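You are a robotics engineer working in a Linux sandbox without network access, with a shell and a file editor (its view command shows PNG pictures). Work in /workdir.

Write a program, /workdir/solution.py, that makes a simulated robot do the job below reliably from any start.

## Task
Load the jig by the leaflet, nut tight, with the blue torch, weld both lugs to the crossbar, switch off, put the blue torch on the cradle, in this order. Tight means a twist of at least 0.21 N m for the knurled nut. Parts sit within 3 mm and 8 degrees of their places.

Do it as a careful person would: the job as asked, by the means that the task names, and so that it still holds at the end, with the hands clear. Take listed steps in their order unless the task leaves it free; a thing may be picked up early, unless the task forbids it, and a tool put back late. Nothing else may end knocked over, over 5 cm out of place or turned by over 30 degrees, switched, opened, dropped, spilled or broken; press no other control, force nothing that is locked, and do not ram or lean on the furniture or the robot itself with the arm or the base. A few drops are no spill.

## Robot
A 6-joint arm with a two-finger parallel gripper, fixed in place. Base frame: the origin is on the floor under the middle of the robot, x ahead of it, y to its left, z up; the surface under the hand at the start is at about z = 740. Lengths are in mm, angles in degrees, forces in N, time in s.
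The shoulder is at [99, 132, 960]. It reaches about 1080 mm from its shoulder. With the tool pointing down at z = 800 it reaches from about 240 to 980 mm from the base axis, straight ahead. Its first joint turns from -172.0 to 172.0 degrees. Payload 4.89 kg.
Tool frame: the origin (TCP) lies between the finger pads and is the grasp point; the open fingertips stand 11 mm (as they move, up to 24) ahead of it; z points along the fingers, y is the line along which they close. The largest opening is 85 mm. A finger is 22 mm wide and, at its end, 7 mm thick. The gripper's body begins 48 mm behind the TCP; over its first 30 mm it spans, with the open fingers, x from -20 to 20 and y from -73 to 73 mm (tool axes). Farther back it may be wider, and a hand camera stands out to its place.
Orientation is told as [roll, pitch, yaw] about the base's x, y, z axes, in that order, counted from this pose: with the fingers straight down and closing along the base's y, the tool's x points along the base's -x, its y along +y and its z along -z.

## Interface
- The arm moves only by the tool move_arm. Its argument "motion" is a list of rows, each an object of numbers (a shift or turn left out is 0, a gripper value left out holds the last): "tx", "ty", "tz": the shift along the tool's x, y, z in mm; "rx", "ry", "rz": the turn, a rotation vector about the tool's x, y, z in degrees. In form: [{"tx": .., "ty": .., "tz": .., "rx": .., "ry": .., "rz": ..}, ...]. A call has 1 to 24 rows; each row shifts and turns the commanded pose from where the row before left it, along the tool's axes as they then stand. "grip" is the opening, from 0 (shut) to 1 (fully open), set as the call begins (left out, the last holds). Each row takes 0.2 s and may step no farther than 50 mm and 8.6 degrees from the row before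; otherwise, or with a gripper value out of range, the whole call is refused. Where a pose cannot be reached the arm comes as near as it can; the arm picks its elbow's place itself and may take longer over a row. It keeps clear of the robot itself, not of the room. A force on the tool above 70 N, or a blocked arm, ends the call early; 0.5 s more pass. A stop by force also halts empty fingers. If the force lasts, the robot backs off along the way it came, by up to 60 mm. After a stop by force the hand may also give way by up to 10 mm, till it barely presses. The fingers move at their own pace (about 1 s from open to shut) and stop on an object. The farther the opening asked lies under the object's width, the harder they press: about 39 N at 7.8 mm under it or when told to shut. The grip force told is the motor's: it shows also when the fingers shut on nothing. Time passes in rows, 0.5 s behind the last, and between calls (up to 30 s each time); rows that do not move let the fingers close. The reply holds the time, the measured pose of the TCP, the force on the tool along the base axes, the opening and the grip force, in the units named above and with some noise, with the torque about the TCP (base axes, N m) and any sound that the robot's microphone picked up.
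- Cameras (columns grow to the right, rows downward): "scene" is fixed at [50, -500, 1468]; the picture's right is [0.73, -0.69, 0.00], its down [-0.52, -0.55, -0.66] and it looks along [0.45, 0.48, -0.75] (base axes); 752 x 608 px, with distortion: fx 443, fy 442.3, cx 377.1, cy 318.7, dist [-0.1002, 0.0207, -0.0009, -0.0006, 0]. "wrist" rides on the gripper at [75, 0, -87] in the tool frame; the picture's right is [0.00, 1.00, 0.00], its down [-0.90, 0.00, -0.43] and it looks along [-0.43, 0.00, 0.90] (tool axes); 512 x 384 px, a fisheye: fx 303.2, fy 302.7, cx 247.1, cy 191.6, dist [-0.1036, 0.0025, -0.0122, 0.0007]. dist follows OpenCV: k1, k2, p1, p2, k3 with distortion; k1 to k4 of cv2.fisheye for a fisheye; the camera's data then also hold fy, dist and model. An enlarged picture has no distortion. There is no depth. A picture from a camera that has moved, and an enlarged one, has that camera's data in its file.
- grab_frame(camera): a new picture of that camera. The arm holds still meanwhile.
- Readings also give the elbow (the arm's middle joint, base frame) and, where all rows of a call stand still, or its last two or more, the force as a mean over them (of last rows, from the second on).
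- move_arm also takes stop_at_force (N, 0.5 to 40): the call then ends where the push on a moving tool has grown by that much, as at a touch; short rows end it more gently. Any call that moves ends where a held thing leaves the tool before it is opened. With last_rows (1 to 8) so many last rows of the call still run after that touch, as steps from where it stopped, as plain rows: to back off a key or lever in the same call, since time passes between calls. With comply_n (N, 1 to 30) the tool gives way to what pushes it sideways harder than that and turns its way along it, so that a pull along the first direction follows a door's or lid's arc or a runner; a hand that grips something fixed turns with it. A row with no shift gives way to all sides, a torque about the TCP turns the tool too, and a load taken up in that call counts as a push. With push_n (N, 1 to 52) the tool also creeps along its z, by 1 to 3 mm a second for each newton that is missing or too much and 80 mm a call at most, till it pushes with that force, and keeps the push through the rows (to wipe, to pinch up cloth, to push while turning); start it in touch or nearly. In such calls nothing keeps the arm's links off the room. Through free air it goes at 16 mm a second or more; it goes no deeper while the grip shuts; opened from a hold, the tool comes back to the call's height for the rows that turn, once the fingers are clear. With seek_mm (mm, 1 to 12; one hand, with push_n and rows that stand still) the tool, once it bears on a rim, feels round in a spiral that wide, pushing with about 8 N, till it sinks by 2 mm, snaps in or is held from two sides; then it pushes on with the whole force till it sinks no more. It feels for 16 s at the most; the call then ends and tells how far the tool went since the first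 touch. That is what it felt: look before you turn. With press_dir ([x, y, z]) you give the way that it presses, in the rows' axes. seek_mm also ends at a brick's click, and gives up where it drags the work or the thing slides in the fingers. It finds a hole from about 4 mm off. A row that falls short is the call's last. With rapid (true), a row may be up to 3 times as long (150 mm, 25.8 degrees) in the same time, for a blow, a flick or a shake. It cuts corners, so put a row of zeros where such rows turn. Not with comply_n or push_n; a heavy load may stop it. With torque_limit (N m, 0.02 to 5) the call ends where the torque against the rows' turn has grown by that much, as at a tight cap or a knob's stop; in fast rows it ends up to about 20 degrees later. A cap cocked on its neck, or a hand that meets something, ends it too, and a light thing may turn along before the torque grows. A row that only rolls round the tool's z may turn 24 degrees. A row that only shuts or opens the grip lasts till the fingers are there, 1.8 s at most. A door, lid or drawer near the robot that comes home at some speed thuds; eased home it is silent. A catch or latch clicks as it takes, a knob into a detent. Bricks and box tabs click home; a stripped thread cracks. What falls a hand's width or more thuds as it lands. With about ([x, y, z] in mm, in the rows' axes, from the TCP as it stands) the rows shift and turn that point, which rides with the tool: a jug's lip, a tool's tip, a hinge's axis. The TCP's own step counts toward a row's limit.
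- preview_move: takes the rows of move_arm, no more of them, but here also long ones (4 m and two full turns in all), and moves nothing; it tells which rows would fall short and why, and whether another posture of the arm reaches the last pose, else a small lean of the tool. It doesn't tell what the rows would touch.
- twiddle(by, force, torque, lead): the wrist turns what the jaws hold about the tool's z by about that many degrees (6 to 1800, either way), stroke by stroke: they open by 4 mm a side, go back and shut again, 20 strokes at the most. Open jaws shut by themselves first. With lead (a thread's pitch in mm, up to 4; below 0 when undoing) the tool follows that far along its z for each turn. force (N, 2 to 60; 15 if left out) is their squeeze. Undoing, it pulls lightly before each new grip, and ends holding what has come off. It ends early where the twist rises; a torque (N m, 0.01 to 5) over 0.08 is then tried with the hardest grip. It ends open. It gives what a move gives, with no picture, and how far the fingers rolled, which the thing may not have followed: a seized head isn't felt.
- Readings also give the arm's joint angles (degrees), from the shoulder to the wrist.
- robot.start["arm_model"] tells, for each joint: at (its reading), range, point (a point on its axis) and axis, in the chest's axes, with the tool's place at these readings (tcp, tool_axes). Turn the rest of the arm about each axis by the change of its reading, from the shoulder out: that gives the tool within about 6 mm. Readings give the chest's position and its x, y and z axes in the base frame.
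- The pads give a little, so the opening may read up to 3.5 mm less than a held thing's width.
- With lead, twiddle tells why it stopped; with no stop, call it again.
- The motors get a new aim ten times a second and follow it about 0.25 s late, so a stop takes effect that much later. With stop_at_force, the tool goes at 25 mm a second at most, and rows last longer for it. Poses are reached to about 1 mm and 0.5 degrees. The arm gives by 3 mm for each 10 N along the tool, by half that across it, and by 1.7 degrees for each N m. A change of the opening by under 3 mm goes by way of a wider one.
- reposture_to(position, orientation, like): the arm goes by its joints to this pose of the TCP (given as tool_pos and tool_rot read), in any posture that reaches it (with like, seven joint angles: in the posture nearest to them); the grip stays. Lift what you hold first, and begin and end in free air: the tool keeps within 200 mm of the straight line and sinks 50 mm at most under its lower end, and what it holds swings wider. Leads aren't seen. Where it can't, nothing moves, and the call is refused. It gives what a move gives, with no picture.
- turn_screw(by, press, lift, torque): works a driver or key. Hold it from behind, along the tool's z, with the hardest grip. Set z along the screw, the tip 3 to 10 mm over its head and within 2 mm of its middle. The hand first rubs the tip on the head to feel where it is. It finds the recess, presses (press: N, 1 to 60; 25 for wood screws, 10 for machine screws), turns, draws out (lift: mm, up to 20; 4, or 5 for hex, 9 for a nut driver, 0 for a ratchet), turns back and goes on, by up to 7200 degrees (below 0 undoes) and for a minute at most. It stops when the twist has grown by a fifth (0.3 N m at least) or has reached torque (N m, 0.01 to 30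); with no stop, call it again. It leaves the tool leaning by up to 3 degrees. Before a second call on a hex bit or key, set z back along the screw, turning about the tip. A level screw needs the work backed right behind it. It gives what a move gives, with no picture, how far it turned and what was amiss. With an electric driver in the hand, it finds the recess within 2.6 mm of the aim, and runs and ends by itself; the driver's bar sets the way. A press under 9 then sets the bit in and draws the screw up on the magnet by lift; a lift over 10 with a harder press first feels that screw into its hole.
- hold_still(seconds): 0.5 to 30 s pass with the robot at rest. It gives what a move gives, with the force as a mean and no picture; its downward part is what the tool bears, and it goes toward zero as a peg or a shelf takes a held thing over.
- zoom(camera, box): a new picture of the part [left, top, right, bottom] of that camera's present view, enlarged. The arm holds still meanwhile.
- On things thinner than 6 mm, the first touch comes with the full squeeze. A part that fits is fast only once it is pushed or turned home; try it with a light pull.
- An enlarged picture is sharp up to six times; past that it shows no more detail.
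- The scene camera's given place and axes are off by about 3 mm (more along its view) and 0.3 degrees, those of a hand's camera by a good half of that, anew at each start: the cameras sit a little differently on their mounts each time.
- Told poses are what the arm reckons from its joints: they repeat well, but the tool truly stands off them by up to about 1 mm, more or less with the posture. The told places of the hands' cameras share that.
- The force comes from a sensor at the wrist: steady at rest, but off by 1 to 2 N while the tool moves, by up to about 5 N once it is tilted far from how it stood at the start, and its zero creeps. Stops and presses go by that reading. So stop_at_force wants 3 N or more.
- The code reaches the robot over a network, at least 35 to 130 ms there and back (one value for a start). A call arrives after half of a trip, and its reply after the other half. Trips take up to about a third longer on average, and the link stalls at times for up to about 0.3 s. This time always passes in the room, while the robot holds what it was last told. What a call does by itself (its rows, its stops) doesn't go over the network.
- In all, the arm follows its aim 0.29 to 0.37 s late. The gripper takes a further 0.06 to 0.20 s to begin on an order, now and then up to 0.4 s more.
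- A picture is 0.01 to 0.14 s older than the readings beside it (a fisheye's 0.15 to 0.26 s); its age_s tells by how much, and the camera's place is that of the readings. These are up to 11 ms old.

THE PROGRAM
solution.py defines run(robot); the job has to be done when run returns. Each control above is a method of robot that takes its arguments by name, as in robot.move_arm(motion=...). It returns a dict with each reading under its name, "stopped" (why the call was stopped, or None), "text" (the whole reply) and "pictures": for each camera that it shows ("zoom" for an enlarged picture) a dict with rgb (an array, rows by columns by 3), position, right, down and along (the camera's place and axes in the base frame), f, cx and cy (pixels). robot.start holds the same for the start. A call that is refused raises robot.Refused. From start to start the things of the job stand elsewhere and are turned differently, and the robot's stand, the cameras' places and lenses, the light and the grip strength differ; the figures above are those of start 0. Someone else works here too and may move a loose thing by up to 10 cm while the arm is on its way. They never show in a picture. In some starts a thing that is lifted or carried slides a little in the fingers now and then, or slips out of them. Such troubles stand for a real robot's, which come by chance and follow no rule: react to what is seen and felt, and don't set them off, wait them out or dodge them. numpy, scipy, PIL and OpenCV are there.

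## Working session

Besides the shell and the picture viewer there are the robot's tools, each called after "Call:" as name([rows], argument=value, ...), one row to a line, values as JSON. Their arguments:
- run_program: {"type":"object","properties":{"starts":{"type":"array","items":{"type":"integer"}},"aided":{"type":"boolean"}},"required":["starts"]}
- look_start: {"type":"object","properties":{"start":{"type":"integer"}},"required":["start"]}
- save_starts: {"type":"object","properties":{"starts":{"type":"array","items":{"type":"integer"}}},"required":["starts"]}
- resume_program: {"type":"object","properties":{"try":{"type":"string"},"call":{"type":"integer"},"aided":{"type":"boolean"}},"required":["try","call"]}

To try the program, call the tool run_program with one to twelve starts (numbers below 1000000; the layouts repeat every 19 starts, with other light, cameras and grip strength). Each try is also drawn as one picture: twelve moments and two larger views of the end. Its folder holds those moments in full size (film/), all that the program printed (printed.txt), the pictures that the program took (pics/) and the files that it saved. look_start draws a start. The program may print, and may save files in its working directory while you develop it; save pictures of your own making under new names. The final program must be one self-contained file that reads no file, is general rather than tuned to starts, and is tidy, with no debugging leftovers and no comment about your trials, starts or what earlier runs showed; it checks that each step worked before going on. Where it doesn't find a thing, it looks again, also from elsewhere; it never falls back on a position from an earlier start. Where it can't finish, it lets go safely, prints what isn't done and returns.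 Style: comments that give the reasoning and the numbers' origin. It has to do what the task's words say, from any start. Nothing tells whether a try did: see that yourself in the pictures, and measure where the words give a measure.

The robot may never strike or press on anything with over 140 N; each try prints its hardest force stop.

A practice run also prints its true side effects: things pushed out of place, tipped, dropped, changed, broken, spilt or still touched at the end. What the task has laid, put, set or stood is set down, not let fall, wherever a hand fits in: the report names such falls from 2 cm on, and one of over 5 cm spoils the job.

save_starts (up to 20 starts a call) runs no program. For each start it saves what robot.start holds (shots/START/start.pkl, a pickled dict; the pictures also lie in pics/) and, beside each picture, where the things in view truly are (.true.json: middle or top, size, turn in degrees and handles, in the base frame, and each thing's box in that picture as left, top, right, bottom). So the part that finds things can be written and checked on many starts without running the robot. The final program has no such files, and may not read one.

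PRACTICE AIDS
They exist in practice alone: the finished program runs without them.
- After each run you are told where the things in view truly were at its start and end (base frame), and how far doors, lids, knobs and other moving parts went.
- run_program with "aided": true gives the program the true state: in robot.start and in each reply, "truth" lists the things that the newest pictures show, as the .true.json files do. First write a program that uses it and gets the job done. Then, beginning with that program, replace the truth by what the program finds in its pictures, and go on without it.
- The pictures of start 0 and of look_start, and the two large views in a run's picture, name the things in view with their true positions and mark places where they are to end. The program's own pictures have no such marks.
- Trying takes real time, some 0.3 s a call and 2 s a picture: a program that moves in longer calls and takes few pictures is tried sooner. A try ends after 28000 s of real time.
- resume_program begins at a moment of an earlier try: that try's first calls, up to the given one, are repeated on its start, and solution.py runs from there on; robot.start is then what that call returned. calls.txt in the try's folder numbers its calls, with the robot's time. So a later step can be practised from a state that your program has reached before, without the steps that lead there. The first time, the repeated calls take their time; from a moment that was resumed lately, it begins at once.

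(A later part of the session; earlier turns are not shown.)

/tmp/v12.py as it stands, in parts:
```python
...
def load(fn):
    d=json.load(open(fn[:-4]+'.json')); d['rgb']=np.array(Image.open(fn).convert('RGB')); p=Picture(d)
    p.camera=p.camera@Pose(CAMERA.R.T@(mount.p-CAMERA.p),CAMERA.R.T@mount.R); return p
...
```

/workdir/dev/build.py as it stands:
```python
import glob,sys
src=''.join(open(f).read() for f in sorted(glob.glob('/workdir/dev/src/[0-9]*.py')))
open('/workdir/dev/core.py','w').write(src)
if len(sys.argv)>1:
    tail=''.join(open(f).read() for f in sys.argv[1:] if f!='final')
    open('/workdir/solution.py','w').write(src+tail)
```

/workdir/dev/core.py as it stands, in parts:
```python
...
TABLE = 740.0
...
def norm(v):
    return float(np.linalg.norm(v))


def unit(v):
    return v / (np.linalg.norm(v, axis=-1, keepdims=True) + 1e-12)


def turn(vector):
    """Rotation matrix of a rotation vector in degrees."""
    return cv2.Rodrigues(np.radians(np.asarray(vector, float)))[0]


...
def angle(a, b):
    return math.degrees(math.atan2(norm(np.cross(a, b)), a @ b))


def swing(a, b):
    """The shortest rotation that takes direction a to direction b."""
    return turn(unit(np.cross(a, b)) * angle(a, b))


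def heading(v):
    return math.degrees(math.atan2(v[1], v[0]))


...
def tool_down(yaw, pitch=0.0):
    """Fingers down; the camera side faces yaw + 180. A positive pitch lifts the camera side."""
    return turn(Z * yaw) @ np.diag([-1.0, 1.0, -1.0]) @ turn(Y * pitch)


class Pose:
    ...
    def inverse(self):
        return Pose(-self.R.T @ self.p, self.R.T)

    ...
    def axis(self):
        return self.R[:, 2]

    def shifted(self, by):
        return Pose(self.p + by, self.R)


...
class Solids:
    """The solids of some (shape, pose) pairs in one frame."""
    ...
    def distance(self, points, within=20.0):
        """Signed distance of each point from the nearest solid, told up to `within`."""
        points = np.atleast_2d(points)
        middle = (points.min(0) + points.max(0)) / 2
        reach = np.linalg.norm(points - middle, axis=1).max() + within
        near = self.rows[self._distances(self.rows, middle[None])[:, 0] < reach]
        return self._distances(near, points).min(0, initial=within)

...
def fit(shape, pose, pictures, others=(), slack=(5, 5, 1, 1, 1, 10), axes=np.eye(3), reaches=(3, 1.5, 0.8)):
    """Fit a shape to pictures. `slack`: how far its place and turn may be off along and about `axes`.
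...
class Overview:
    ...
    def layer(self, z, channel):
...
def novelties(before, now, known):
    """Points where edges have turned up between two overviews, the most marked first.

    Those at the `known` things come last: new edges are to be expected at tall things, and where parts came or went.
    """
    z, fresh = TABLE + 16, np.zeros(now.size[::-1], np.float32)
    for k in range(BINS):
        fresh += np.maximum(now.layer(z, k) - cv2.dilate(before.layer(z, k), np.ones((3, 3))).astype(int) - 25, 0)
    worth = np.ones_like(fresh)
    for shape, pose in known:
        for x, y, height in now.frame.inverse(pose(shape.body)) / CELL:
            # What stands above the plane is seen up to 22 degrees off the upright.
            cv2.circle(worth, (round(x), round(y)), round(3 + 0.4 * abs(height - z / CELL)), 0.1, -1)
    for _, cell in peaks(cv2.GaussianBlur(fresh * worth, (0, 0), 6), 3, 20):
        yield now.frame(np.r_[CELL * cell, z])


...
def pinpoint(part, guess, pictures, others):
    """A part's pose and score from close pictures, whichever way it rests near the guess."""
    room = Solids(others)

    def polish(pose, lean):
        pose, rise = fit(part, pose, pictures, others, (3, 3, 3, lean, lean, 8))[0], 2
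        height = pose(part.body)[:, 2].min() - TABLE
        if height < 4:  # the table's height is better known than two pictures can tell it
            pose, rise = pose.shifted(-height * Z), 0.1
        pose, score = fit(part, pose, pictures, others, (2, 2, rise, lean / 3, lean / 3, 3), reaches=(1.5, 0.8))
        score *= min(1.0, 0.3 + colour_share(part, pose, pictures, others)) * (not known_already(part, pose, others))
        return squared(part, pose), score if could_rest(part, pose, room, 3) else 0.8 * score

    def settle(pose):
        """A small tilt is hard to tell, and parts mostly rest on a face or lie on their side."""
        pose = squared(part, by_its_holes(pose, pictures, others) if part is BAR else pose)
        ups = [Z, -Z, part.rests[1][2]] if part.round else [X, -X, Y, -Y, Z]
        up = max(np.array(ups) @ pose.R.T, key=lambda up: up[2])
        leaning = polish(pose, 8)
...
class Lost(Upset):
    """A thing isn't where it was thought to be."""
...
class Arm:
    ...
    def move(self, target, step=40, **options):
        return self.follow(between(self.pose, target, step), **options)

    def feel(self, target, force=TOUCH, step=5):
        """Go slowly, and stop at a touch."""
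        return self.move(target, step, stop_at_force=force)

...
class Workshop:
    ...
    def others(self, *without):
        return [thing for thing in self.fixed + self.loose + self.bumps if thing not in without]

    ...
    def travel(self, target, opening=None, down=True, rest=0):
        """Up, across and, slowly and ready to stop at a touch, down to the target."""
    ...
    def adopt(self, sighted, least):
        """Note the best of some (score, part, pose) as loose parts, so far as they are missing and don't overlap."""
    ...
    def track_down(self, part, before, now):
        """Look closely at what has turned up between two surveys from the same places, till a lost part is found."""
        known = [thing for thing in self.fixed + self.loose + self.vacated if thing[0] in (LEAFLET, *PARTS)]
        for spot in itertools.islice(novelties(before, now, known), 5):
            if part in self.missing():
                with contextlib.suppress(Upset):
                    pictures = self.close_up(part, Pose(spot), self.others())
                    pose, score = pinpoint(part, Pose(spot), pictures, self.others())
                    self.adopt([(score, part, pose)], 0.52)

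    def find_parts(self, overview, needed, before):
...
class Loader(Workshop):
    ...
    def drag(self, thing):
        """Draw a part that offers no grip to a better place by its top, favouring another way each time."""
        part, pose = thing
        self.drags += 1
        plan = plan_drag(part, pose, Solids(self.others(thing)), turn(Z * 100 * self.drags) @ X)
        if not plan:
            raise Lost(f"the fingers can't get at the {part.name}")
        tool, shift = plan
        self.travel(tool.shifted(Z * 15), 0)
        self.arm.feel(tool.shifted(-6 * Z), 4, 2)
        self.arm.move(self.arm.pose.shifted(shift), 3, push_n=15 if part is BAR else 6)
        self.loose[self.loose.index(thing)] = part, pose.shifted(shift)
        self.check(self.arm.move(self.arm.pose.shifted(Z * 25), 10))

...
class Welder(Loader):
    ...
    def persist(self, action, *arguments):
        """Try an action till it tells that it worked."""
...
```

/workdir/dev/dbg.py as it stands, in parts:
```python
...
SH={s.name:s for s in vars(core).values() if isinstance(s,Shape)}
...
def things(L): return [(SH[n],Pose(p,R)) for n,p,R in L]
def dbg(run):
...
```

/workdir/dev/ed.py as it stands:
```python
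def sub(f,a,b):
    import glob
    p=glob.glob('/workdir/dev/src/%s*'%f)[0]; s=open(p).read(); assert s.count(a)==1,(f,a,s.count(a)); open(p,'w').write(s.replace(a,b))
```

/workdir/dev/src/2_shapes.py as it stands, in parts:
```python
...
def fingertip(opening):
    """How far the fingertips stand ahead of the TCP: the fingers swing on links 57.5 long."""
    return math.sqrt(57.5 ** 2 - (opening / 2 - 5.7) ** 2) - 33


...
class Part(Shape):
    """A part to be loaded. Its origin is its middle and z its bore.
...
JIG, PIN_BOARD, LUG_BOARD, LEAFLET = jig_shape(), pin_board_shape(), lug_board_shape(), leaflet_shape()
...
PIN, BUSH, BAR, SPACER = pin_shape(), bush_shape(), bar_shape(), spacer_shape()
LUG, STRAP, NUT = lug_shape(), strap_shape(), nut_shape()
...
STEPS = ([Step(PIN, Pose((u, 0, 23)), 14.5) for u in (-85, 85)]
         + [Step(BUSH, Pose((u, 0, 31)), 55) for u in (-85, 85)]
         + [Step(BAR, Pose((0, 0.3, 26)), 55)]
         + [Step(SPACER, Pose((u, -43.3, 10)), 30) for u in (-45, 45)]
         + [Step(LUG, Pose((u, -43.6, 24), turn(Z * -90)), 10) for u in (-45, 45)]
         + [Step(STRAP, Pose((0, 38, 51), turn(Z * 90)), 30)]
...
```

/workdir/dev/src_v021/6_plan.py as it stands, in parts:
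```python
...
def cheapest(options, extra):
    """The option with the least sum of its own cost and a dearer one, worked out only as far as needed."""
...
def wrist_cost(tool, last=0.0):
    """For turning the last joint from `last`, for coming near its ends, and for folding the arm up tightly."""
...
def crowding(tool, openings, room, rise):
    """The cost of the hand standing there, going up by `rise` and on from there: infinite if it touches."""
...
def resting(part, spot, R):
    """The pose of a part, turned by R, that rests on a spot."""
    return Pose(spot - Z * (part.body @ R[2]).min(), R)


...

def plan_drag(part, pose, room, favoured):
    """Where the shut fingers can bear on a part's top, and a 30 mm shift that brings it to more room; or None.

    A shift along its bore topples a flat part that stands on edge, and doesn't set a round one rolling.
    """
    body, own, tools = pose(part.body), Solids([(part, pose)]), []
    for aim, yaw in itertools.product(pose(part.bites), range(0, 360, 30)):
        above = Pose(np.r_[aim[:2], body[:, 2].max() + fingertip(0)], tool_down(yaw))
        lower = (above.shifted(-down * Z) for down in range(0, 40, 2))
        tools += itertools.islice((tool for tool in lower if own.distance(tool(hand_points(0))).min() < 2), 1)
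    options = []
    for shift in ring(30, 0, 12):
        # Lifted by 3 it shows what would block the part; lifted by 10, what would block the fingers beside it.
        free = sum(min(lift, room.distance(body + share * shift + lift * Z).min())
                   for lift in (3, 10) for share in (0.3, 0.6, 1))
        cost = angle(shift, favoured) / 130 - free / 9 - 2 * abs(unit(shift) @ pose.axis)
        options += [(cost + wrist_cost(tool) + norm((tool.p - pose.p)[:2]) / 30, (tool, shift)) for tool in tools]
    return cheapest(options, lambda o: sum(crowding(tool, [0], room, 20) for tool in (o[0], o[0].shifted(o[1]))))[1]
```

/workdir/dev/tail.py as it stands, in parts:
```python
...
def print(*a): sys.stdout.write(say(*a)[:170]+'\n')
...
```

View /tmp/a.png

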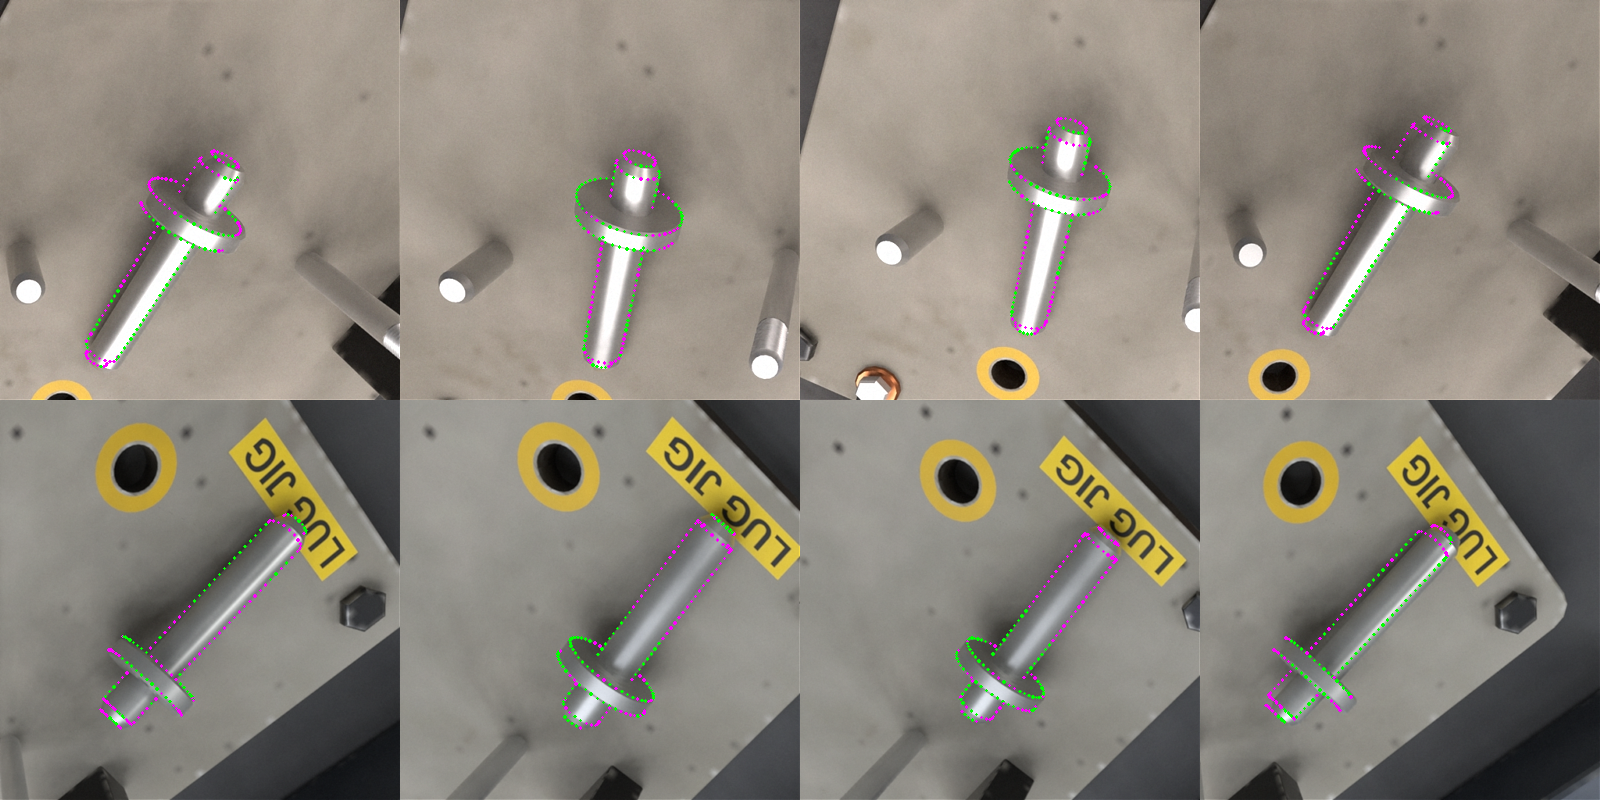

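```bash
cd /workdir; cat > /tmp/e2.py <<'E'
import sys; sys.path.insert(0,'/workdir/dev')
from ed import sub
sub('4','''    room = Solids(others)

    def polish(pose, lean):
        pose, rise = fit(part, pose, pictures, others, (3, 3, 3, lean, lean, 8))[0], 2
        height = pose(part.body)[:, 2].min() - TABLE
        if height < 4:  # the table's height is better known than two pictures can tell it
            pose, rise = pose.shifted(-height * Z), 0.1
        pose, score = fit(part, pose, pictures, others, (2, 2, rise, lean / 3, lean / 3, 3), reaches=(1.5, 0.8))
''','''    room, jig = Solids(others), dict(others)[JIG]

    def polish(pose, lean):
        pose, rise = fit(part, pose, pictures, others, (3, 3, 3, lean, lean, 8))[0], 2
        foot = min(pose(part.body), key=lambda point: point[2])
        on_plate = (np.abs(jig.inverse(foot) - 5 * Y) < (125, 90, 5)).all()
        height = foot[2] - (jig.p[2] if on_plate else TABLE)
        if height < 4:  # the height of the table or the jig's plate is better known than two pictures can tell it
            pose, rise = pose.shifted(-height * Z), 0.1
        pose, score = fit(part, pose, pictures, others, (2, 2, rise, lean / 3, lean / 3, 3), reaches=(1.5, 0.8))
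        if on_plate and part in (PIN, BUSH, LUG):  # steel on steel shows faint edges
            score = min(score * 1.2, max(score, 0.7))
''')
sub('4','''    worth = np.ones_like(fresh)
''','''    seen = np.minimum(before.layer(z, -1), now.layer(z, -1)) > 30  # the rims of the pictures don't count
    worth = cv2.erode(seen.astype(np.float32), np.ones((7, 7)))
''')
sub('7','''                    self.adopt([(score, part, pose)], 0.52)
''','''                    if score > 0.52:
                        self.mirages = [thing for thing in self.mirages if norm(thing[1].p - pose.p) > 10]
                        self.adopt([(score, part, pose)], 0)
''')
E
python3 /tmp/e2.py; python3 dev/build.py; cat > /tmp/p2.py <<'E'
import sys; sys.path.insert(0,'/workdir/dev')
from dbg import *
for run,ns in (('021_start38',(32,66,70,94,98,188,238,266,310,380)),('021_start55',(32,67,71,95,191))):
    D=dbg(run)
    for e in D['pics']:
        if e['n'] in ns and e['tag']=='exam':
            pics=e['load'](); o=things(e['others']); jig=dict(o)[JIG]
            pose,score=pinpoint(SH[e['shape']],Pose(*e['guess']),pics,o)
            print(run,e['n'],jig.inverse(Pose(*e['pose']).p).round(1),'->',jig.inverse(pose.p).round(1),round(angle(pose.axis,Z)),round(heading(pose.axis)),round(score,2),flush=True)
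E
OMP_NUM_THREADS=1 python3 /tmp/p2.py
```

```text
021_start38 32 [-51.3 -19.2  37.3] -> [-51.4 -19.2  37.5] 0 0 0.82
021_start38 66 [25.6 -6.8  8.9] -> [25.  -6.3 12. ] 100 9 0.63
021_start38 70 [25.9 -6.7  7.7] -> [25.  -6.2 12. ] 100 9 0.58
021_start38 94 [25.4 -6.6  8.9] -> [24.8 -6.1 12. ] 100 9 0.61
021_start38 98 [25.3 -6.8  7.3] -> [25. -6. 12.] 99 9 0.61
021_start38 188 [-13.7 -13.   17.5] -> [-13.9 -12.8  18.3] 80 -171 0.43
021_start38 238 [101.8 -57.   29.6] -> [101.3 -56.7  31.3] 148 -57 0.36
021_start38 266 [39.6  1.9 19.8] -> [39.6  2.  19.3] 78 -171 0.31
021_start38 310 [24.5 -9.1 18.1] -> [24.5 -9.1 18.1] 82 3 0.34
021_start38 380 [106.8 -38.9  35.3] -> [106.3 -39.   35.2] 29 -175 0.34
021_start55 32 [-66.7 -42.3  37. ] -> [-66.7 -42.3  37.5] 0 0 0.8
021_start55 67 [-70.8  44.7  11.6] -> [-70.8  44.7  12. ] 100 138 0.66
021_start55 71 [-69.6  44.3   8. ] -> [-70.9  44.5  12. ] 100 138 0.58
021_start55 95 [-70.5  44.3  10.2] -> [-70.9  44.6  12. ] 100 138 0.65
021_start55 191 [-69.9  43.9   8.4] -> [-70.7  43.7  12. ] 100 140 0.56
```

```bash
cd /workdir; grep -n -E "strap" runs/021_start43/log.txt | cut -c1-140 | head -24; grep -n -E "== try_step strap" -A32 runs/021_start43/log.txt | grep -v zoom | cut -c1-170 | head -40; python3 - <<'E'
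import pickle
print(sorted(pickle.load(open('/workdir/runs/021_start43/dbg.pkl','rb'))['states']))
E
sed -n 1,5p runs/021_start43/calls.txt
```

```text
582:[490 t1101] == try_step strap
587:[494 t1106] exam strap [95.8 299.5  7.9] tilt 0 0.97
588:[494 t1106] plan strap c0.2 lean 0>0 op40 [0.0 0.0 17.2] to [0.0 38.0 51.0]
598:[503 t1126] DROP strap row 17/22 [21.3 97.5 113.8]
601:[505 t1129] Once more: the strap slipped out of the fingers
627:[529 t1164] exam strap [-8.8 136.2 -3.6] tilt 90 0.91
633:[533 t1180] exam strap [-9.1 136.2 -3.7] tilt 90 0.93
638:[537 t1184] exam strap [-9.0 136.4 -3.6] tilt 90 0.94
639:[537 t1184] drag strap ('[-6.9 138.6 32.6]', '[14.9 26.0 -0.0]')
650:[547 t1203] exam strap [4.9 161.3 -3.6] tilt 90 0.98
655:[551 t1208] exam strap [4.8 161.3 -3.6] tilt 90 0.97
656:[551 t1208] drag strap ('[2.8 159.1 32.6]', '[-25.9 -15.1  0.0]')
667:[561 t1226] exam strap [-19.3 148.4 -3.6] tilt 90 0.98
672:[565 t1230] exam strap [-19.5 148.4 -3.7] tilt 90 0.97
673:[565 t1230] drag strap ('[-17.4 150.6 32.6]', '[25.9 15.1 -0.0]')
684:[575 t1249] exam strap [5.4 162.2 -3.6] tilt 90 0.98
689:[579 t1253] exam strap [5.5 162.4 -3.7] tilt 90 0.97
690:[579 t1253] drag strap ('[7.6 164.5 32.5]', '[25.9 15.1 -0.0]')
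701:[589 t1272] exam strap [30.3 177.1 -3.6] tilt 90 0.98
706:[593 t1276] exam strap [30.3 176.8 -3.7] tilt 90 0.97
707:[593 t1276] drag strap ('[32.3 179.0 32.5]', '[-25.9 -15.1  0.0]')
718:[603 t1295] exam strap [5.3 162.6 -3.7] tilt 90 0.97
723:[607 t1299] exam strap [5.2 162.4 -3.6] tilt 90 0.96
724:[607 t1299] drag strap ('[3.2 160.2 32.6]', '[-14.9 -26.0  0.0]')
582:[490 t1101] == try_step strap
583-  #491 t1104 move 10 {'grip': 1.0} J[29.2 281.9 148.6] rot[-0.3 -4.9 120.2] F[0.8 0.1 0.3] T[0.04, 0.14, -0.03] op85.1 g0  
585-  #493 t1106 move 6 {'grip': 1.0} J[143.8 346.8 148.2] rot[0.1 -5.1 120.1] F[0.6 0.3 0.9] T[0.0, 0.11, 0.0] op85.1 g0  
587-[494 t1106] exam strap [95.8 299.5  7.9] tilt 0 0.97
588-[494 t1106] plan strap c0.2 lean 0>0 op40 [0.0 0.0 17.2] to [0.0 38.0 51.0]
589-  #495 t1109 move 9 {'grip': 0.47} J[95.7 299.4 112.1] rot[-0.1 0.0 82.1] F[0.9 0.5 0.7] T[-0.02, 0.16, 0.0] op40.3 g0  
590-  #496 t1113 move 9 {'stop_at_force': 6} J[95.6 299.8 43.6] rot[-0.1 0.0 82.1] F[0.8 0.4 1.5] T[-0.01, 0.13, 0.01] op40.3 g0  
592-  #498 t1114 move 1  J[95.9 299.9 44.8] rot[0.3 -0.3 82.1] F[0.8 0.4 1.3] T[0.01, 0.14, -0.01] op40.3 g0  
593-  #499 t1116 move 5 {'stop_at_force': 6} J[95.6 298.8 25.8] rot[0.3 -0.3 82.1] F[0.5 0.0 1.2] T[0.05, 0.09, -0.01] op40.3 g0  
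594-  #500 t1117 move 1 {'grip': 0.0} J[95.6 298.8 25.9] rot[0.3 -0.3 82.6] F[0.6 0.4 1.5] T[0.0, 0.11, 0.01] op24.0 g33  
595-  #501 t1119 move 5 {'stop_at_force': 15} J[95.8 299.0 43.7] rot[0.0 0.1 82.1] F[0.5 0.8 -0.7] T[-0.04, 0.08, -0.03] op24.0 g32  
596-  #502 t1122 move 7 {'stop_at_force': 15} J[96.0 299.3 113.6] rot[0.0 0.1 82.1] F[1.1 0.5 -0.8] T[-0.01, 0.17, 0.0] op24.0 g33  
597-  #503 t1126 move 17  J[21.3 97.5 113.8] rot[0.2 -0.1 -51.1] F[0.6 0.3 -0.6] T[0.03, 0.11, -0.02] op24.0 g33  
598-[503 t1126] DROP strap row 17/22 [21.3 97.5 113.8]
599-  #504 t1127 move 1 {'grip': 0.4} J[21.3 97.7 113.8] rot[0.1 -0.1 -51.0] F[0.9 0.6 1.0] T[0.0, 0.15, -0.04] op33.6 g0  ['heard: thud']
600-  #505 t1129 move 1 {'grip': 0.0} J[21.3 97.7 113.8] rot[0.1 -0.1 -51.0] F[0.5 0.3 1.0] T[0.02, 0.11, -0.02] op0.0 g26  
601-[505 t1129] Once more: the strap slipped out of the fingers
602-  #506 t1133 move 18 {'grip': 1.0} J[15.1 -460.1 313.6] rot[0.3 9.9 0.0] F[1.2 0.8 0.7] T[-0.07, 0.2, 0.01] op84.8 g0  
604-  #508 t1135 move 8 {'grip': 1.0} J[16.8 -229.8 314.1] rot[0.0 10.4 -0.1] F[1.2 0.3 0.6] T[0.01, 0.17, 0.0] op84.8 g0  
606-  #510 t1138 move 8 {'grip': 1.0} J[17.7  0.3 314.2] rot[-0.3 9.7 -0.7] F[1.7 0.2 0.8] T[0.01, 0.23, -0.02] op84.8 g0  
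608-  #512 t1140 move 8 {'grip': 1.0} J[15.8 229.8 314.7] rot[0.0 10.0 -0.2] F[1.1 0.4 0.5] T[0.01, 0.18, 0.01] op84.8 g0  
610-  #514 t1142 move 8 {'grip': 1.0} J[-13.7 460.1 319.6] rot[0.3 5.2 -0.2] F[1.0 0.4 0.5] T[-0.01, 0.15, 0.0] op84.8 g0  
612-  #516 t1144 move 6 {'grip': 1.0} J[73.9 460.3 296.2] rot[-0.1 -20.3  0.1] F[-1.0 -0.3 1.5] T[0.08, -0.05, 0.03] op84.8 g0  
614-  #518 t1147 move 9 {'grip': 1.0} J[158.7 229.8 316.4] rot[0.1 -4.8 -0.1] F[0.0 0.1 0.9] T[0.04, 0.04, -0.02] op84.8 g0  
[8, 128, 174, 237, 261, 320, 379, 403, 466, 490, 682]
1 3.8 s move_arm
2 3.9 s zoom
3 7.8 s move_arm
4 7.8 s zoom
5 11.7 s move_arm
```

```bash
cd /workdir; cat > /tmp/e3.py <<'E'
import sys; sys.path.insert(0,'/workdir/dev')
from ed import sub
sub('4','''        if on_plate and part in (PIN, BUSH, LUG):  # steel on steel shows faint edges
            score = min(score * 1.2, max(score, 0.7))
''','''        if on_plate and part in (PIN, BUSH, LUG):
            score += 0.08  # steel on steel shows faint edges
''')
sub('6','''def plan_drag(part, pose, room, favoured):
    """Where the shut fingers can bear on a part's top, and a 30 mm shift that brings it to more room; or None.

    A shift along its bore topples a flat part that stands on edge, and doesn't set a round one rolling.
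    """
''','''def clear_sweep(options, room):
    """The cheapest of some (cost, (tool, shift)) in which the shut fingers are clear at both ends; or None."""
    return cheapest(options, lambda o: sum(crowding(tool, [0], room, 20) for tool in (o[0], o[0].shifted(o[1]))))[1]


def plan_topple(part, pose, room):
    """Where the shut fingers can stand beside a flat part that is on edge, and the shift that pushes its top over."""
    body, options = pose(part.body), []
    for side, yaw in itertools.product((1, -1), (90, -90)):
        way = side * unit(pose.axis * (1, 1, 0))
        tool = Pose(np.r_[(pose.p - 20 * way)[:2], body[:, 2].max() - 6 + fingertip(0)], tool_down(heading(way) + yaw))
        free = room.distance(body + 20 * way + 3 * Z).min()
        options.append((wrist_cost(tool) - free, (tool, 26 * way)))
    return clear_sweep(options, room)


def plan_drag(part, pose, room, favoured):
    """Where the shut fingers can bear on a part's top, and a 30 mm shift that brings it to more room; or None.

    A shift along its bore is preferred, as that doesn't set a round part rolling.
    """
''')
sub('6','''    return cheapest(options, lambda o: sum(crowding(tool, [0], room, 20) for tool in (o[0], o[0].shifted(o[1]))))[1]

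''','''    return cheapest(options, lambda o: sum(crowding(tool, [0], room, 20) for tool in (o[0], o[0].shifted(o[1]))))[1]

''') if 0 else None
s=open('/workdir/dev/src/6_plan.py').read()
tail='''    return cheapest(options, lambda o: sum(crowding(tool, [0], room, 20) for tool in (o[0], o[0].shifted(o[1]))))[1]\n'''
assert s.endswith(tail)
open('/workdir/dev/src/6_plan.py','w').write(s[:-len(tail)]+'    return clear_sweep(options, room)\n')
sub('7','''        """Draw a part that offers no grip to a better place by its top, favouring another way each time."""
        part, pose = thing
        self.drags += 1
        plan = plan_drag(part, pose, Solids(self.others(thing)), turn(Z * 100 * self.drags) @ X)
        if not plan:
            raise Lost(f"the fingers can't get at the {part.name}")
        tool, shift = plan
        self.travel(tool.shifted(Z * 15), 0)
        self.arm.feel(tool.shifted(-6 * Z), 4, 2)
        self.arm.move(self.arm.pose.shifted(shift), 3, push_n=15 if part is BAR else 6)
        self.loose[self.loose.index(thing)] = part, pose.shifted(shift)
''','''        """Deal with a part that offers no grip: push it over if it is on edge, or else draw it along by its top."""
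        (part, pose), room = thing, Solids(self.others(thing))
        self.drags += 1  # each time another way is favoured
        topple = part in (STRAP, LUG) and abs(pose.axis[2]) < 0.5 and plan_topple(part, pose, room)
        plan = topple or plan_drag(part, pose, room, turn(Z * 100 * self.drags) @ X)
        if not plan:
            raise Lost(f"the fingers can't get at the {part.name}")
        tool, shift = plan
        self.travel(tool.shifted(Z * 15), 0)
        if topple:
            self.arm.feel(tool, 4, 2) or self.arm.feel(tool.shifted(shift), step=2)
            pose = resting(part, np.r_[pose.p[:2], pose(part.body)[:, 2].min()], swing(pose.axis, Z) @ pose.R)
        else:
            self.arm.feel(tool.shifted(-6 * Z), 4, 2)
            self.arm.move(self.arm.pose.shifted(shift), 3, push_n=15 if part is BAR else 6)
        self.loose[self.loose.index(thing)] = part, pose.shifted(shift * (0.8 if topple else 1))
''')
E
python3 /tmp/e3.py; cat > /tmp/test_topple.py <<'E'
def test(j):
    j.stale=True
    j.persist(j.try_step,*STEPS[9])
E
python3 dev/resume.py 021_start43 490 /tmp/test_topple.py; sed -n 503,507p runs/021_start43/calls.txt
```

```text
states at [8, 128, 174, 237, 261, 320, 379, 403, 466, 490, 682]
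503 1126.1 s move_arm
504 1127.2 s move_arm
505 1128.7 s move_arm
506 1132.9 s move_arm
507 1133.0 s zoom
```

```bash
cd /workdir; cat > /tmp/e4.py <<'E'
import sys; sys.path.insert(0,'/workdir/dev')
from ed import sub
sub('7','''        if topple:
            self.arm.feel(tool, 4, 2) or self.arm.feel(tool.shifted(shift), step=2)
            pose = resting(part, np.r_[pose.p[:2], pose(part.body)[:, 2].min()], swing(pose.axis, Z) @ pose.R)
        else:
            self.arm.feel(tool.shifted(-6 * Z), 4, 2)
            self.arm.move(self.arm.pose.shifted(shift), 3, push_n=15 if part is BAR else 6)
        self.loose[self.loose.index(thing)] = part, pose.shifted(shift * (0.8 if topple else 1))
''','''        if not topple:
            self.arm.feel(tool.shifted(-6 * Z), 4, 2)
            self.arm.move(self.arm.pose.shifted(shift), 3, push_n=15 if part is BAR else 6)
        elif not self.arm.feel(tool, 4, 2):
            self.arm.feel(tool.shifted(shift), step=2)
        self.loose[self.loose.index(thing)] = part, pose.shifted(shift)
''')
E
python3 /tmp/e4.py; python3 dev/resume.py 021_start43 490 /tmp/test_topple.py
```

```text
states at [8, 128, 174, 237, 261, 320, 379, 403, 466, 490, 682]
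```

Call:
resume_program(try="021_start43", call=505)

```text
start 43: the program ran to its end; ended at 1268 s after 100 calls; force stops 0; side effects: none; picture: runs/022_start43/film.png
truly, at the start (base frame, mm): crossbar middle [748.0, 207.0, 760.0], turned -90.0 degrees; locating pin middle [781.0, 100.0, 793.0], turned -34.0 degrees; pivot bush middle [589.0, 183.0, 765.0], turned 15.0 degrees; copper spacer middle [711.0, -344.0, 750.0], turned -123.0 degrees; lug plate middle [605.0, -228.0, 763.0], turned -96.0 degrees; locating pin middle [686.0, 601.0, 751.0], turned 160.0 degrees; pivot bush middle [712.0, 309.0, 765.0], turned -99.0 degrees; copper spacer middle [719.0, -251.0, 750.0], turned 136.0 degrees; lug plate middle [597.0, -307.0, 763.0], turned -96.0 degrees; clamp strap middle [797.0, 369.0, 764.0], turned -98.0 degrees; knurled nut middle [890.0, 327.0, 748.0], turned -105.0 degrees; blue torch middle [910.0, -234.0, 807.0], turned -90.0 degrees; cradle top [910.0, -260.0, 819.0], turned -90.0 degrees; blue pin board middle [722.0, 414.0, 754.0], turned -98.0 degrees
truly, at the end (base frame, mm): crossbar middle [699.0, 70.0, 782.0], turned -90.0 degrees; locating pin middle [615.0, 70.0, 779.0], turned -106.0 degrees; pivot bush middle [615.0, 70.0, 787.0], turned -165.0 degrees; copper spacer middle [745.0, 27.0, 766.0], turned -93.0 degrees; lug plate middle [655.0, 26.0, 780.0], turned -91.0 degrees; locating pin middle [785.0, 70.0, 779.0], turned 120.0 degrees; pivot bush middle [784.0, 70.0, 787.0], turned -131.0 degrees; copper spacer middle [655.0, 27.0, 766.0], turned 37.0 degrees; lug plate middle [745.0, 26.0, 780.0], turned -90.0 degrees; clamp strap middle [691.0, 206.0, 752.0], turned -43.0 degrees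; knurled nut middle [890.0, 327.0, 748.0], turned -105.0 degrees; blue torch middle [910.0, -234.0, 807.0], turned -90.0 degrees; cradle top [910.0, -260.0, 819.0], turned -90.0 degrees; red torch button middle [910.0, -214.0, 856.0], slid to -0.0 (shut 0.0, open 4.0); blue lug board middle [608.0, -205.0, 752.0], turned -96.0 degrees
truly, parts that move: red torch button slides from 0 (shut) to 4 (open) mm: -0 at the start, -0 to -0 on the way, -0 at the end
[100 t1268] Traceback (most recent call last):
  File "solution.py", line 2011, in run
    try: main(SPY)
         ~~~~^^^^^
  File "solution.py", line 2025, in main
    test(j)
    ~~~~^^^
  File "solution.py", line 2028, in test
    j.persist(j.try_step,*STEPS[9])
    ~~~~~~~~~^^^^^^^^^^^^^^^^^^^^^^
  File "solution.py", line 2003, in persist
    say('==',action.__name__,a[0].name if a and hasattr(a[0],'name') else ''); return _persist(j,action,*a,**k)
                                                                                      ~~~~~~~~^^^^^^^^^^^^^^^^^
  File "solution.py", line 1906, in persist
    if action(*arguments):
       ~~~~~~^^^^^^^^^^^^
  File "solution.py", line 1695, in try_step
    self.take_stock(part)
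    ~~~~~~~~~~~~~~~^^^^^^
  File "solution.py", line 1498, in take_stock
    raise GiveUp(f"no {needed.name} was found")
<run_path>.GiveUp: no strap was found
```

```bash
cd /workdir; cat > /tmp/e5.py <<'E'
import sys; sys.path.insert(0,'/workdir/dev')
from ed import sub
sub('2','''Part("strap", 1, 24, likes=''','''Part("strap", 1, 24, tilts=[90], likes=''')
sub('4','''        rests += {LUG: [turn(X * 90), turn(Y * -90)], STRAP: [turn(X * 90)], BAR: []}[part]
''','''        rests += [turn(X * 90), turn(Y * -90)] if part is LUG else []
''')
E
python3 /tmp/e5.py; python3 dev/resume.py 021_start43 490 /tmp/test_topple.py
```

```text
states at [8, 128, 174, 237, 261, 320, 379, 403, 466, 490, 682]
```

Call:
resume_program(try="021_start43", call=505)

```text
start 43: the program ran to its end; ended at 1342 s after 86 calls; force stops 0; side effects: none; picture: runs/023_start43/film.png
truly, at the start (base frame, mm): crossbar middle [748.0, 207.0, 760.0], turned -90.0 degrees; locating pin middle [781.0, 100.0, 793.0], turned -34.0 degrees; pivot bush middle [589.0, 183.0, 765.0], turned 15.0 degrees; copper spacer middle [711.0, -344.0, 750.0], turned -123.0 degrees; lug plate middle [605.0, -228.0, 763.0], turned -96.0 degrees; locating pin middle [686.0, 601.0, 751.0], turned 160.0 degrees; pivot bush middle [712.0, 309.0, 765.0], turned -99.0 degrees; copper spacer middle [719.0, -251.0, 750.0], turned 136.0 degrees; lug plate middle [597.0, -307.0, 763.0], turned -96.0 degrees; clamp strap middle [797.0, 369.0, 764.0], turned -98.0 degrees; knurled nut middle [890.0, 327.0, 748.0], turned -105.0 degrees; blue torch middle [910.0, -234.0, 807.0], turned -90.0 degrees; cradle top [910.0, -260.0, 819.0], turned -90.0 degrees; blue pin board middle [722.0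, 414.0, 754.0], turned -98.0 degrees
truly, at the end (base frame, mm): crossbar middle [699.0, 70.0, 782.0], turned -90.0 degrees; locating pin middle [615.0, 70.0, 779.0], turned -106.0 degrees; pivot bush middle [615.0, 70.0, 787.0], turned -165.0 degrees; copper spacer middle [745.0, 27.0, 766.0], turned -93.0 degrees; lug plate middle [655.0, 26.0, 780.0], turned -91.0 degrees; locating pin middle [785.0, 70.0, 779.0], turned 120.0 degrees; pivot bush middle [784.0, 70.0, 787.0], turned -131.0 degrees; copper spacer middle [655.0, 27.0, 766.0], turned 37.0 degrees; lug plate middle [745.0, 26.0, 780.0], turned -90.0 degrees; clamp strap middle [700.0, 108.0, 807.0], turned -90.0 degrees; knurled nut middle [890.0, 327.0, 748.0], turned -105.0 degrees; blue torch middle [910.0, -234.0, 807.0], turned -90.0 degrees; cradle top [910.0, -260.0, 819.0], turned -90.0 degrees; blue pin board middle [722.0, 414.0, 754.0], turned -98.0 degrees; blue lug board middle [608.0, -205.0, 752.0], turned -96.0 degrees; red torch button middle [910.0, -214.0, 856.0], slid to -0.0 (shut 0.0, open 4.0)
truly, parts that move: red torch button slides from 0 (shut) to 4 (open) mm: -0 at the start, -0 to -0 on the way, -0 at the end
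```

```bash
cd /workdir; grep -v "^  #" runs/023_start43/log.txt | cut -c1-150; python3 dev/build.py; (OMP_NUM_THREADS=1 python3 /tmp/b3.py 0 > /tmp/b3_0.txt 2>&1 & OMP_NUM_THREADS=1 python3 /tmp/b3.py 1 > /tmp/b3_1.txt 2>&1; wait); cut -c1-200 /tmp/b3_0.txt /tmp/b3_1.txt
```

```text
[0 t0] == try_step strap
[20 t1154] survey 16 nut[190 257 -8]/8 str[-9 136 -4]/89
[24 t1166] exam strap [-9.1 136.2 -3.6] tilt 90 0.94
[28 t1171] exam strap [-9.1 136.3 -3.7] tilt 90 0.93
[38 t1191] exam strap [0.1 146.7 -3.7] tilt 90 0.93
[42 t1221] exam strap [0.1 146.5 -3.7] tilt 90 0.95
[52 t1240] exam strap [1.7 148.3 -3.6] tilt 90 0.94
[56 t1265] exam strap [1.8 148.1 -3.7] tilt 90 0.95
[66 t1285] exam strap [18.2 164.3 -10.7] tilt 0 0.98
[66 t1285] plan strap c0.3 lean 0>0 op40 [0.0 0.0 21.2] to [0.0 38.0 51.0]
[76 t1326] hand strap [0.6 0.2 -0.5] [0.0 0.2 0.1] 0.93
[86 t1342] seat strap [0.2 -1.0 -0.3] [-0.4 0.1 -0.3] 0.87
[86 t1342] cpu 83
016_start23 11 bar 0.74/0 false 0.20 17s
016_start27 11 bar 0.77/0 false 0.00 18s
016_start30 11 bar 0.62/0 false 0.24 18s
016_start34 11 bar 0.74/0 false 0.00 15s
016_start40 11 bar 0.70/0 false 0.00 13s
016_start43 11 bar 0.77/0 false 0.18 13s
017_start100 11 bar 0.73/0 false 0.00 13s
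017_start102 11 bar 0.73/0 false 0.38 15s
017_start112 11 bar 0.72/0 false 0.21 16s
017_start96 11 bar 0.69/0 false 0.19 16s
017_start98 11 bar 0.68/0 false 0.24 17s
016_start25 11 bar 0.77/0 false 0.25 17s
016_start28 11 bar 0.67/0 false 0.23 17s
016_start32 11 bar 0.71/0 false 0.00 17s
016_start38 11 NEW bus[166 271  -7]/87 GONE bus[-55 -20   8]/0 bar 0.64/0 false 0.00 16s
016_start41 11 bar 0.75/0 false 0.28 14s
016_start55 11 bar 0.63/0 false 0.22 13s
017_start101 11 bar 0.65/0 false 0.24 13s
017_start103 11 bar 0.59/0 false 0.00 16s
017_start95 11 bar 0.72/0 false 0.00 16s
017_start97 11 NEW pin[-119  276   35]/0 GONE pin[-123  416   21]/0 bar 0.63/0 false 0.00 16s
017_start99 11 NEW pin[160 220  20]/0 GONE pin[-26 -11  20]/0 bar 0.80/0 false 0.21 18s
```

```bash
cd /workdir; grep -E "^  #(29|3[0-4]|4[3-8]|5[7-9]|6[0-2]) " runs/023_start43/log.txt | cut -c1-190
```

```text
  #29 t1174 move 10 {'grip': 0.0} J[-23.1 121.9 113.3] rot[-0.1  0.1 -42.9] F[0.2 -0.1 0.7] T[0.09, 0.07, -0.01] op0.0 g26  
  #30 t1178 move 8 {'stop_at_force': 6} J[-21.9 121.1 41.7] rot[-0.1  0.0 -43.3] F[0.4 0.1 1.2] T[0.03, 0.1, 0.01] op0.0 g27  
  #31 t1180 move 8 {'stop_at_force': 4} J[-22.7 121.9 26.3] rot[-0.1  0.0 -43.4] F[0.5 -0.2 1.4] T[0.06, 0.09, -0.01] op0.0 g26  
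  #32 t1183 move 13 {'stop_at_force': 6} J[-5.0 141.2 27.9] rot[0.0 -0.1 -43.4] F[-0.7 -1.0 4.6] T[0.1, 0.06, -0.01] op0.0 g27  
  #33 t1184 move 3  J[-5.3 141.4 52.0] rot[0.0  0.0 -43.3] F[1.0 0.2 0.6] T[0.01, 0.17, -0.02] op0.0 g27  
  #34 t1188 move 7 {'stop_at_force': 15} J[-5.6 140.7 113.6] rot[0.0 -0.1 -43.3] F[0.7 0.0 0.7] T[0.04, 0.14, -0.02] op0.0 g27  
  #43 t1224 move 3 {'grip': 0.0} J[-13.1 131.5 112.9] rot[-0.1 -0.1 -43.6] F[1.0 -0.3 0.9] T[0.11, 0.18, 0.01] op0.0 g26  
  #44 t1227 move 8 {'stop_at_force': 6} J[-13.5 132.7 42.0] rot[0.4 -0.1 -43.6] F[0.7 -0.1 1.3] T[0.06, 0.14, 0.01] op0.0 g26  
  #45 t1230 move 8 {'stop_at_force': 4} J[-14.1 131.6 27.1] rot[-0.2  0.0 -43.6] F[0.7 0.3 1.3] T[-0.01, 0.13, -0.02] op0.0 g26  
  #46 t1232 move 14 {'stop_at_force': 6} J[-7.2 138.2 26.8] rot[-0.1  0.0 -43.6] F[0.7 0.0 1.1] T[0.06, 0.12, 0.02] op0.0 g27 stopped in row 7: the force on the tool changed by as much as wa
  #47 t1233 move 3  J[-7.4 138.0 51.7] rot[-0.2  0.0 -43.6] F[0.5 0.2 0.5] T[0.0, 0.12, -0.02] op0.0 g27  
  #48 t1236 move 7 {'stop_at_force': 15} J[-7.4 138.3 113.0] rot[-0.1  0.0 -43.6] F[0.5 -0.3 0.6] T[0.1, 0.12, -0.02] op0.0 g26  
  #57 t1268 move 3 {'grip': 0.0} J[-12.6 133.9 113.1] rot[0.1  0.1 -43.8] F[0.4 -0.1 0.7] T[0.07, 0.09, -0.02] op0.0 g27  
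  #58 t1271 move 8 {'stop_at_force': 6} J[-11.7 133.1 41.7] rot[0.1  0.1 -43.8] F[0.6 0.2 1.5] T[0.02, 0.1, -0.03] op0.0 g27  
  #59 t1274 move 8 {'stop_at_force': 4} J[-12.2 133.7 26.6] rot[0.1  0.1 -43.8] F[0.5 -0.2 1.0] T[0.08, 0.11, -0.02] op0.0 g27  
  #60 t1277 move 14 {'stop_at_force': 6} J[6.4 152.6 28.4] rot[0.1 -0.4 -43.8] F[-0.2 0.1 5.2] T[0.07, 0.06, -0.03] op0.0 g27  
  #61 t1278 move 3  J[6.4 152.7 51.5] rot[0.0 -0.5 -43.8] F[0.4 0.0 0.7] T[0.05, 0.1, -0.02] op0.0 g26  
  #62 t1282 move 7 {'stop_at_force': 15} J[6.9 152.7 113.9] rot[0.0 -0.5 -43.8] F[0.6 -0.2 0.8] T[0.06, 0.12, -0.03] op0.0 g26  
```

```bash
cd /workdir; cat > /tmp/e6.py <<'E'
import sys; sys.path.insert(0,'/workdir/dev')
from ed import sub
sub('6','''(pose.p - 20 * way)[:2], body[:, 2].max() - 6 + fingertip(0)]''','''(pose.p - 17 * way)[:2], body[:, 2].max() - 9 + fingertip(0)]''')
sub('6','''        options.append((wrist_cost(tool) - free, (tool, 26 * way)))
''','''        # The near face rises as the part tips; fingers that didn't rise with it would jam it.
        options.append((wrist_cost(tool) - free, (tool, 24 * way + 10 * Z)))
''')
sub('7','''= part, pose.shifted(shift)
''','''= part, pose.shifted(shift * (1, 1, 0))
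''')
E
python3 /tmp/e6.py; python3 dev/resume.py 021_start43 490 /tmp/test_topple.py
```

```text
states at [8, 128, 174, 237, 261, 320, 379, 403, 466, 490, 682]
```

Call:
resume_program(try="021_start43", call=505)

```text
start 43: the program ran to its end; ended at 1246 s after 58 calls; force stops 0; side effects: none; picture: runs/024_start43/film.png
truly, at the start (base frame, mm): crossbar middle [748.0, 207.0, 760.0], turned -90.0 degrees; locating pin middle [781.0, 100.0, 793.0], turned -34.0 degrees; pivot bush middle [589.0, 183.0, 765.0], turned 15.0 degrees; copper spacer middle [711.0, -344.0, 750.0], turned -123.0 degrees; lug plate middle [605.0, -228.0, 763.0], turned -96.0 degrees; locating pin middle [686.0, 601.0, 751.0], turned 160.0 degrees; pivot bush middle [712.0, 309.0, 765.0], turned -99.0 degrees; copper spacer middle [719.0, -251.0, 750.0], turned 136.0 degrees; lug plate middle [597.0, -307.0, 763.0], turned -96.0 degrees; clamp strap middle [797.0, 369.0, 764.0], turned -98.0 degrees; knurled nut middle [890.0, 327.0, 748.0], turned -105.0 degrees; blue torch middle [910.0, -234.0, 807.0], turned -90.0 degrees; cradle top [910.0, -260.0, 819.0], turned -90.0 degrees; blue pin board middle [722.0, 414.0, 754.0], turned -98.0 degrees
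truly, at the end (base frame, mm): crossbar middle [699.0, 70.0, 782.0], turned -90.0 degrees; locating pin middle [615.0, 70.0, 779.0], turned -106.0 degrees; pivot bush middle [615.0, 70.0, 787.0], turned -165.0 degrees; copper spacer middle [745.0, 27.0, 766.0], turned -93.0 degrees; lug plate middle [655.0, 26.0, 780.0], turned -91.0 degrees; locating pin middle [785.0, 70.0, 779.0], turned 120.0 degrees; pivot bush middle [784.0, 70.0, 787.0], turned -131.0 degrees; copper spacer middle [655.0, 27.0, 766.0], turned 37.0 degrees; lug plate middle [745.0, 26.0, 780.0], turned -90.0 degrees; clamp strap middle [700.0, 107.0, 807.0], turned -90.0 degrees; knurled nut middle [890.0, 327.0, 748.0], turned -105.0 degrees; blue torch middle [910.0, -234.0, 807.0], turned -90.0 degrees; cradle top [910.0, -260.0, 819.0], turned -90.0 degrees; red torch button middle [910.0, -214.0, 856.0], slid to -0.0 (shut 0.0, open 4.0); blue lug board middle [608.0, -205.0, 752.0], turned -96.0 degrees; leaflet middle [1084.0, 202.0, 873.0], turned -105.0 degrees
truly, parts that move: red torch button slides from 0 (shut) to 4 (open) mm: -0 at the start, -0 to -0 on the way, -0 at the end
```

```bash
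cd /workdir; grep -v "^  #" runs/024_start43/log.txt | cut -c1-150;  grep -E "^  #(29|3[0-4]) " runs/024_start43/log.txt | cut -c1-190
```

```text
[0 t0] == try_step strap
[20 t1154] survey 16 nut[190 257 -7]/8 str[-9 136 -3]/89
[24 t1166] exam strap [-9.1 136.1 -3.6] tilt 90 0.93
[28 t1170] exam strap [-9.0 136.3 -3.7] tilt 90 0.93
[38 t1190] exam strap [-1.1 145.2 -10.7] tilt 0 0.96
[38 t1190] plan strap c0.3 lean 0>0 op40 [0.0 0.0 21.2] to [0.0 38.0 51.0]
[48 t1231] hand strap [0.5 0.2 -0.6] [0.0 0.3 0.0] 0.93
[58 t1246] seat strap [0.4 -0.7 -0.1] [-0.4 0.0 -0.3] 0.90
[58 t1246] cpu 31
  #29 t1173 move 10 {'grip': 0.0} J[-20.7 123.4 113.8] rot[-0.3 -0.2 -42.9] F[1.2 -0.1 0.8] T[0.07, 0.22, 0.0] op0.0 g27  
  #30 t1176 move 8 {'stop_at_force': 6} J[-20.4 124.0 38.0] rot[0.2 -0.2 -43.3] F[0.6 -0.3 1.2] T[0.1, 0.12, -0.01] op0.0 g27  
  #31 t1179 move 8 {'stop_at_force': 4} J[-20.3 124.2 24.0] rot[0.3  0.3 -43.3] F[0.1 -0.6 2.1] T[0.08, 0.1, 0.0] op0.0 g26  
  #32 t1182 move 13 {'stop_at_force': 6} J[-3.9 141.4 32.6] rot[-0.3  0.4 -43.3] F[0.4 0.0 1.1] T[0.05, 0.08, 0.0] op0.0 g27  
  #33 t1183 move 3  J[-3.8 141.6 58.6] rot[-0.2  0.4 -43.3] F[0.6 0.0 0.4] T[0.06, 0.09, -0.01] op0.0 g26  
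  #34 t1186 move 6 {'stop_at_force': 15} J[-4.5 142.3 112.7] rot[-0.2  0.4 -43.3] F[0.7 0.4 0.9] T[0.0, 0.14, -0.03] op0.0 g27  
```

```bash
cd /workdir; grep -v "^  #" runs/021_start38/log.txt | tail -42 | cut -c1-130
```

```text
[1307 t3184] == try_step lug
[1311 t3188] exam lug [-30.2 -143.6 -11.5] tilt 0 0.87
[1315 t3192] exam lug [-30.3 -143.5 -11.5] tilt 0 0.86
[1315 t3192] drag lug ('[-38.9 -146.3  16.7]', '[-15.1 25.9 -0.0]')
[1325 t3214] exam lug [-45.0 -118.5 -11.5] tilt 0 0.90
[1329 t3218] exam lug [-44.8 -118.4 -11.5] tilt 0 0.83
[1329 t3218] drag lug ('[-53.4 -121.2  16.7]', '[-25.9 -15.1 -0.0]')
[1339 t3239] exam lug [-69.0 -133.3 -11.5] tilt 0 0.88
[1339 t3239] plan lug c1.5 lean 0>0 op60 [-9.0 0.0 20.1] to [45.0 -43.6 24.0]
[1349 t3260] hand lug [0.2 -0.1 0.3] [-0.0 -0.1 0.0] 0.81
[1359 t3276] seat lug [0.7 -0.4 -0.8] [-0.2 0.2 -0.5] 0.83
[1359 t3276] == try_step strap
[1363 t3282] exam strap [92.4 258.9  7.5] tilt 0 0.88
[1363 t3282] plan strap c0.2 lean 0>0 op40 [0.0 0.0 17.2] to [-0.0 38.0 51.0]
[1374 t3304] hand strap [0.3 -0.1 -0.4] [0.0 0.2 0.1] 0.94
[1384 t3319] seat strap [-0.8 1.1 -0.4] [0.1 0.2 -0.8] 0.94
[1384 t3319] == try_step nut
[1388 t3326] exam nut [111.3 398.5 -1.6] tilt 50 0.68
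[1388 t3326] plan nut c1.0 lean 12>37 op46 [-14.5  0.0 14.3] to [0.0 38.0 72.0]
[1397 t3357] DROP nut row 14/16 [-5.0 58.5 124.4]
[1399 t3359] Once more: the nut slipped out of the fingers
[1419 t3384] novel [302 526] [246 436] [398 698] [398 512] [260 474] [352 532]
[1423 t3396] exam nut [250.3 439.5 -2.8] tilt 0 0.04
[1427 t3404] exam nut [258.8 474.4  3.4] tilt 0 0.03
[1427 t3404] survey 17
[1445 t3452] novel [302 520] [248 430] [368 524] [398 470] [398 552] [320 556]
[1449 t3463] exam nut [247.4 429.9 -3.2] tilt 0 0.03
[1449 t3463] survey 17
[1470 t3512] novel [300 524] [244 434] [318 560] [274 492] [276 408] [334 502]
[1475 t3525] exam nut [243.2 434.1  5.4] tilt 0 0.03
[1479 t3534] exam nut [292.6 521.0 -1.3] tilt 51 0.17
[1483 t3543] exam nut [275.8 405.8  4.1] tilt 0 0.04
[1483 t3543] survey 17
[1503 t3589] novel [256 420] [350 526] [398 500] [398 698] [344 614] [314 508]
[1507 t3601] exam nut [253.4 418.5  5.4] tilt 0 0.05
[1507 t3601] survey 17
[1525 t3658] survey 17
[1525 t3658] Can't load a nut: no nut was found.
[1525 t3658] == try_empty_hand 
[1525 t3658] == withdraw 
[1526 t3676] Not done: load a nut, tighten the nut, weld the first lug, weld the second lug, switch off, put the torch on the crad
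[1526 t3676] cpu 1676
```

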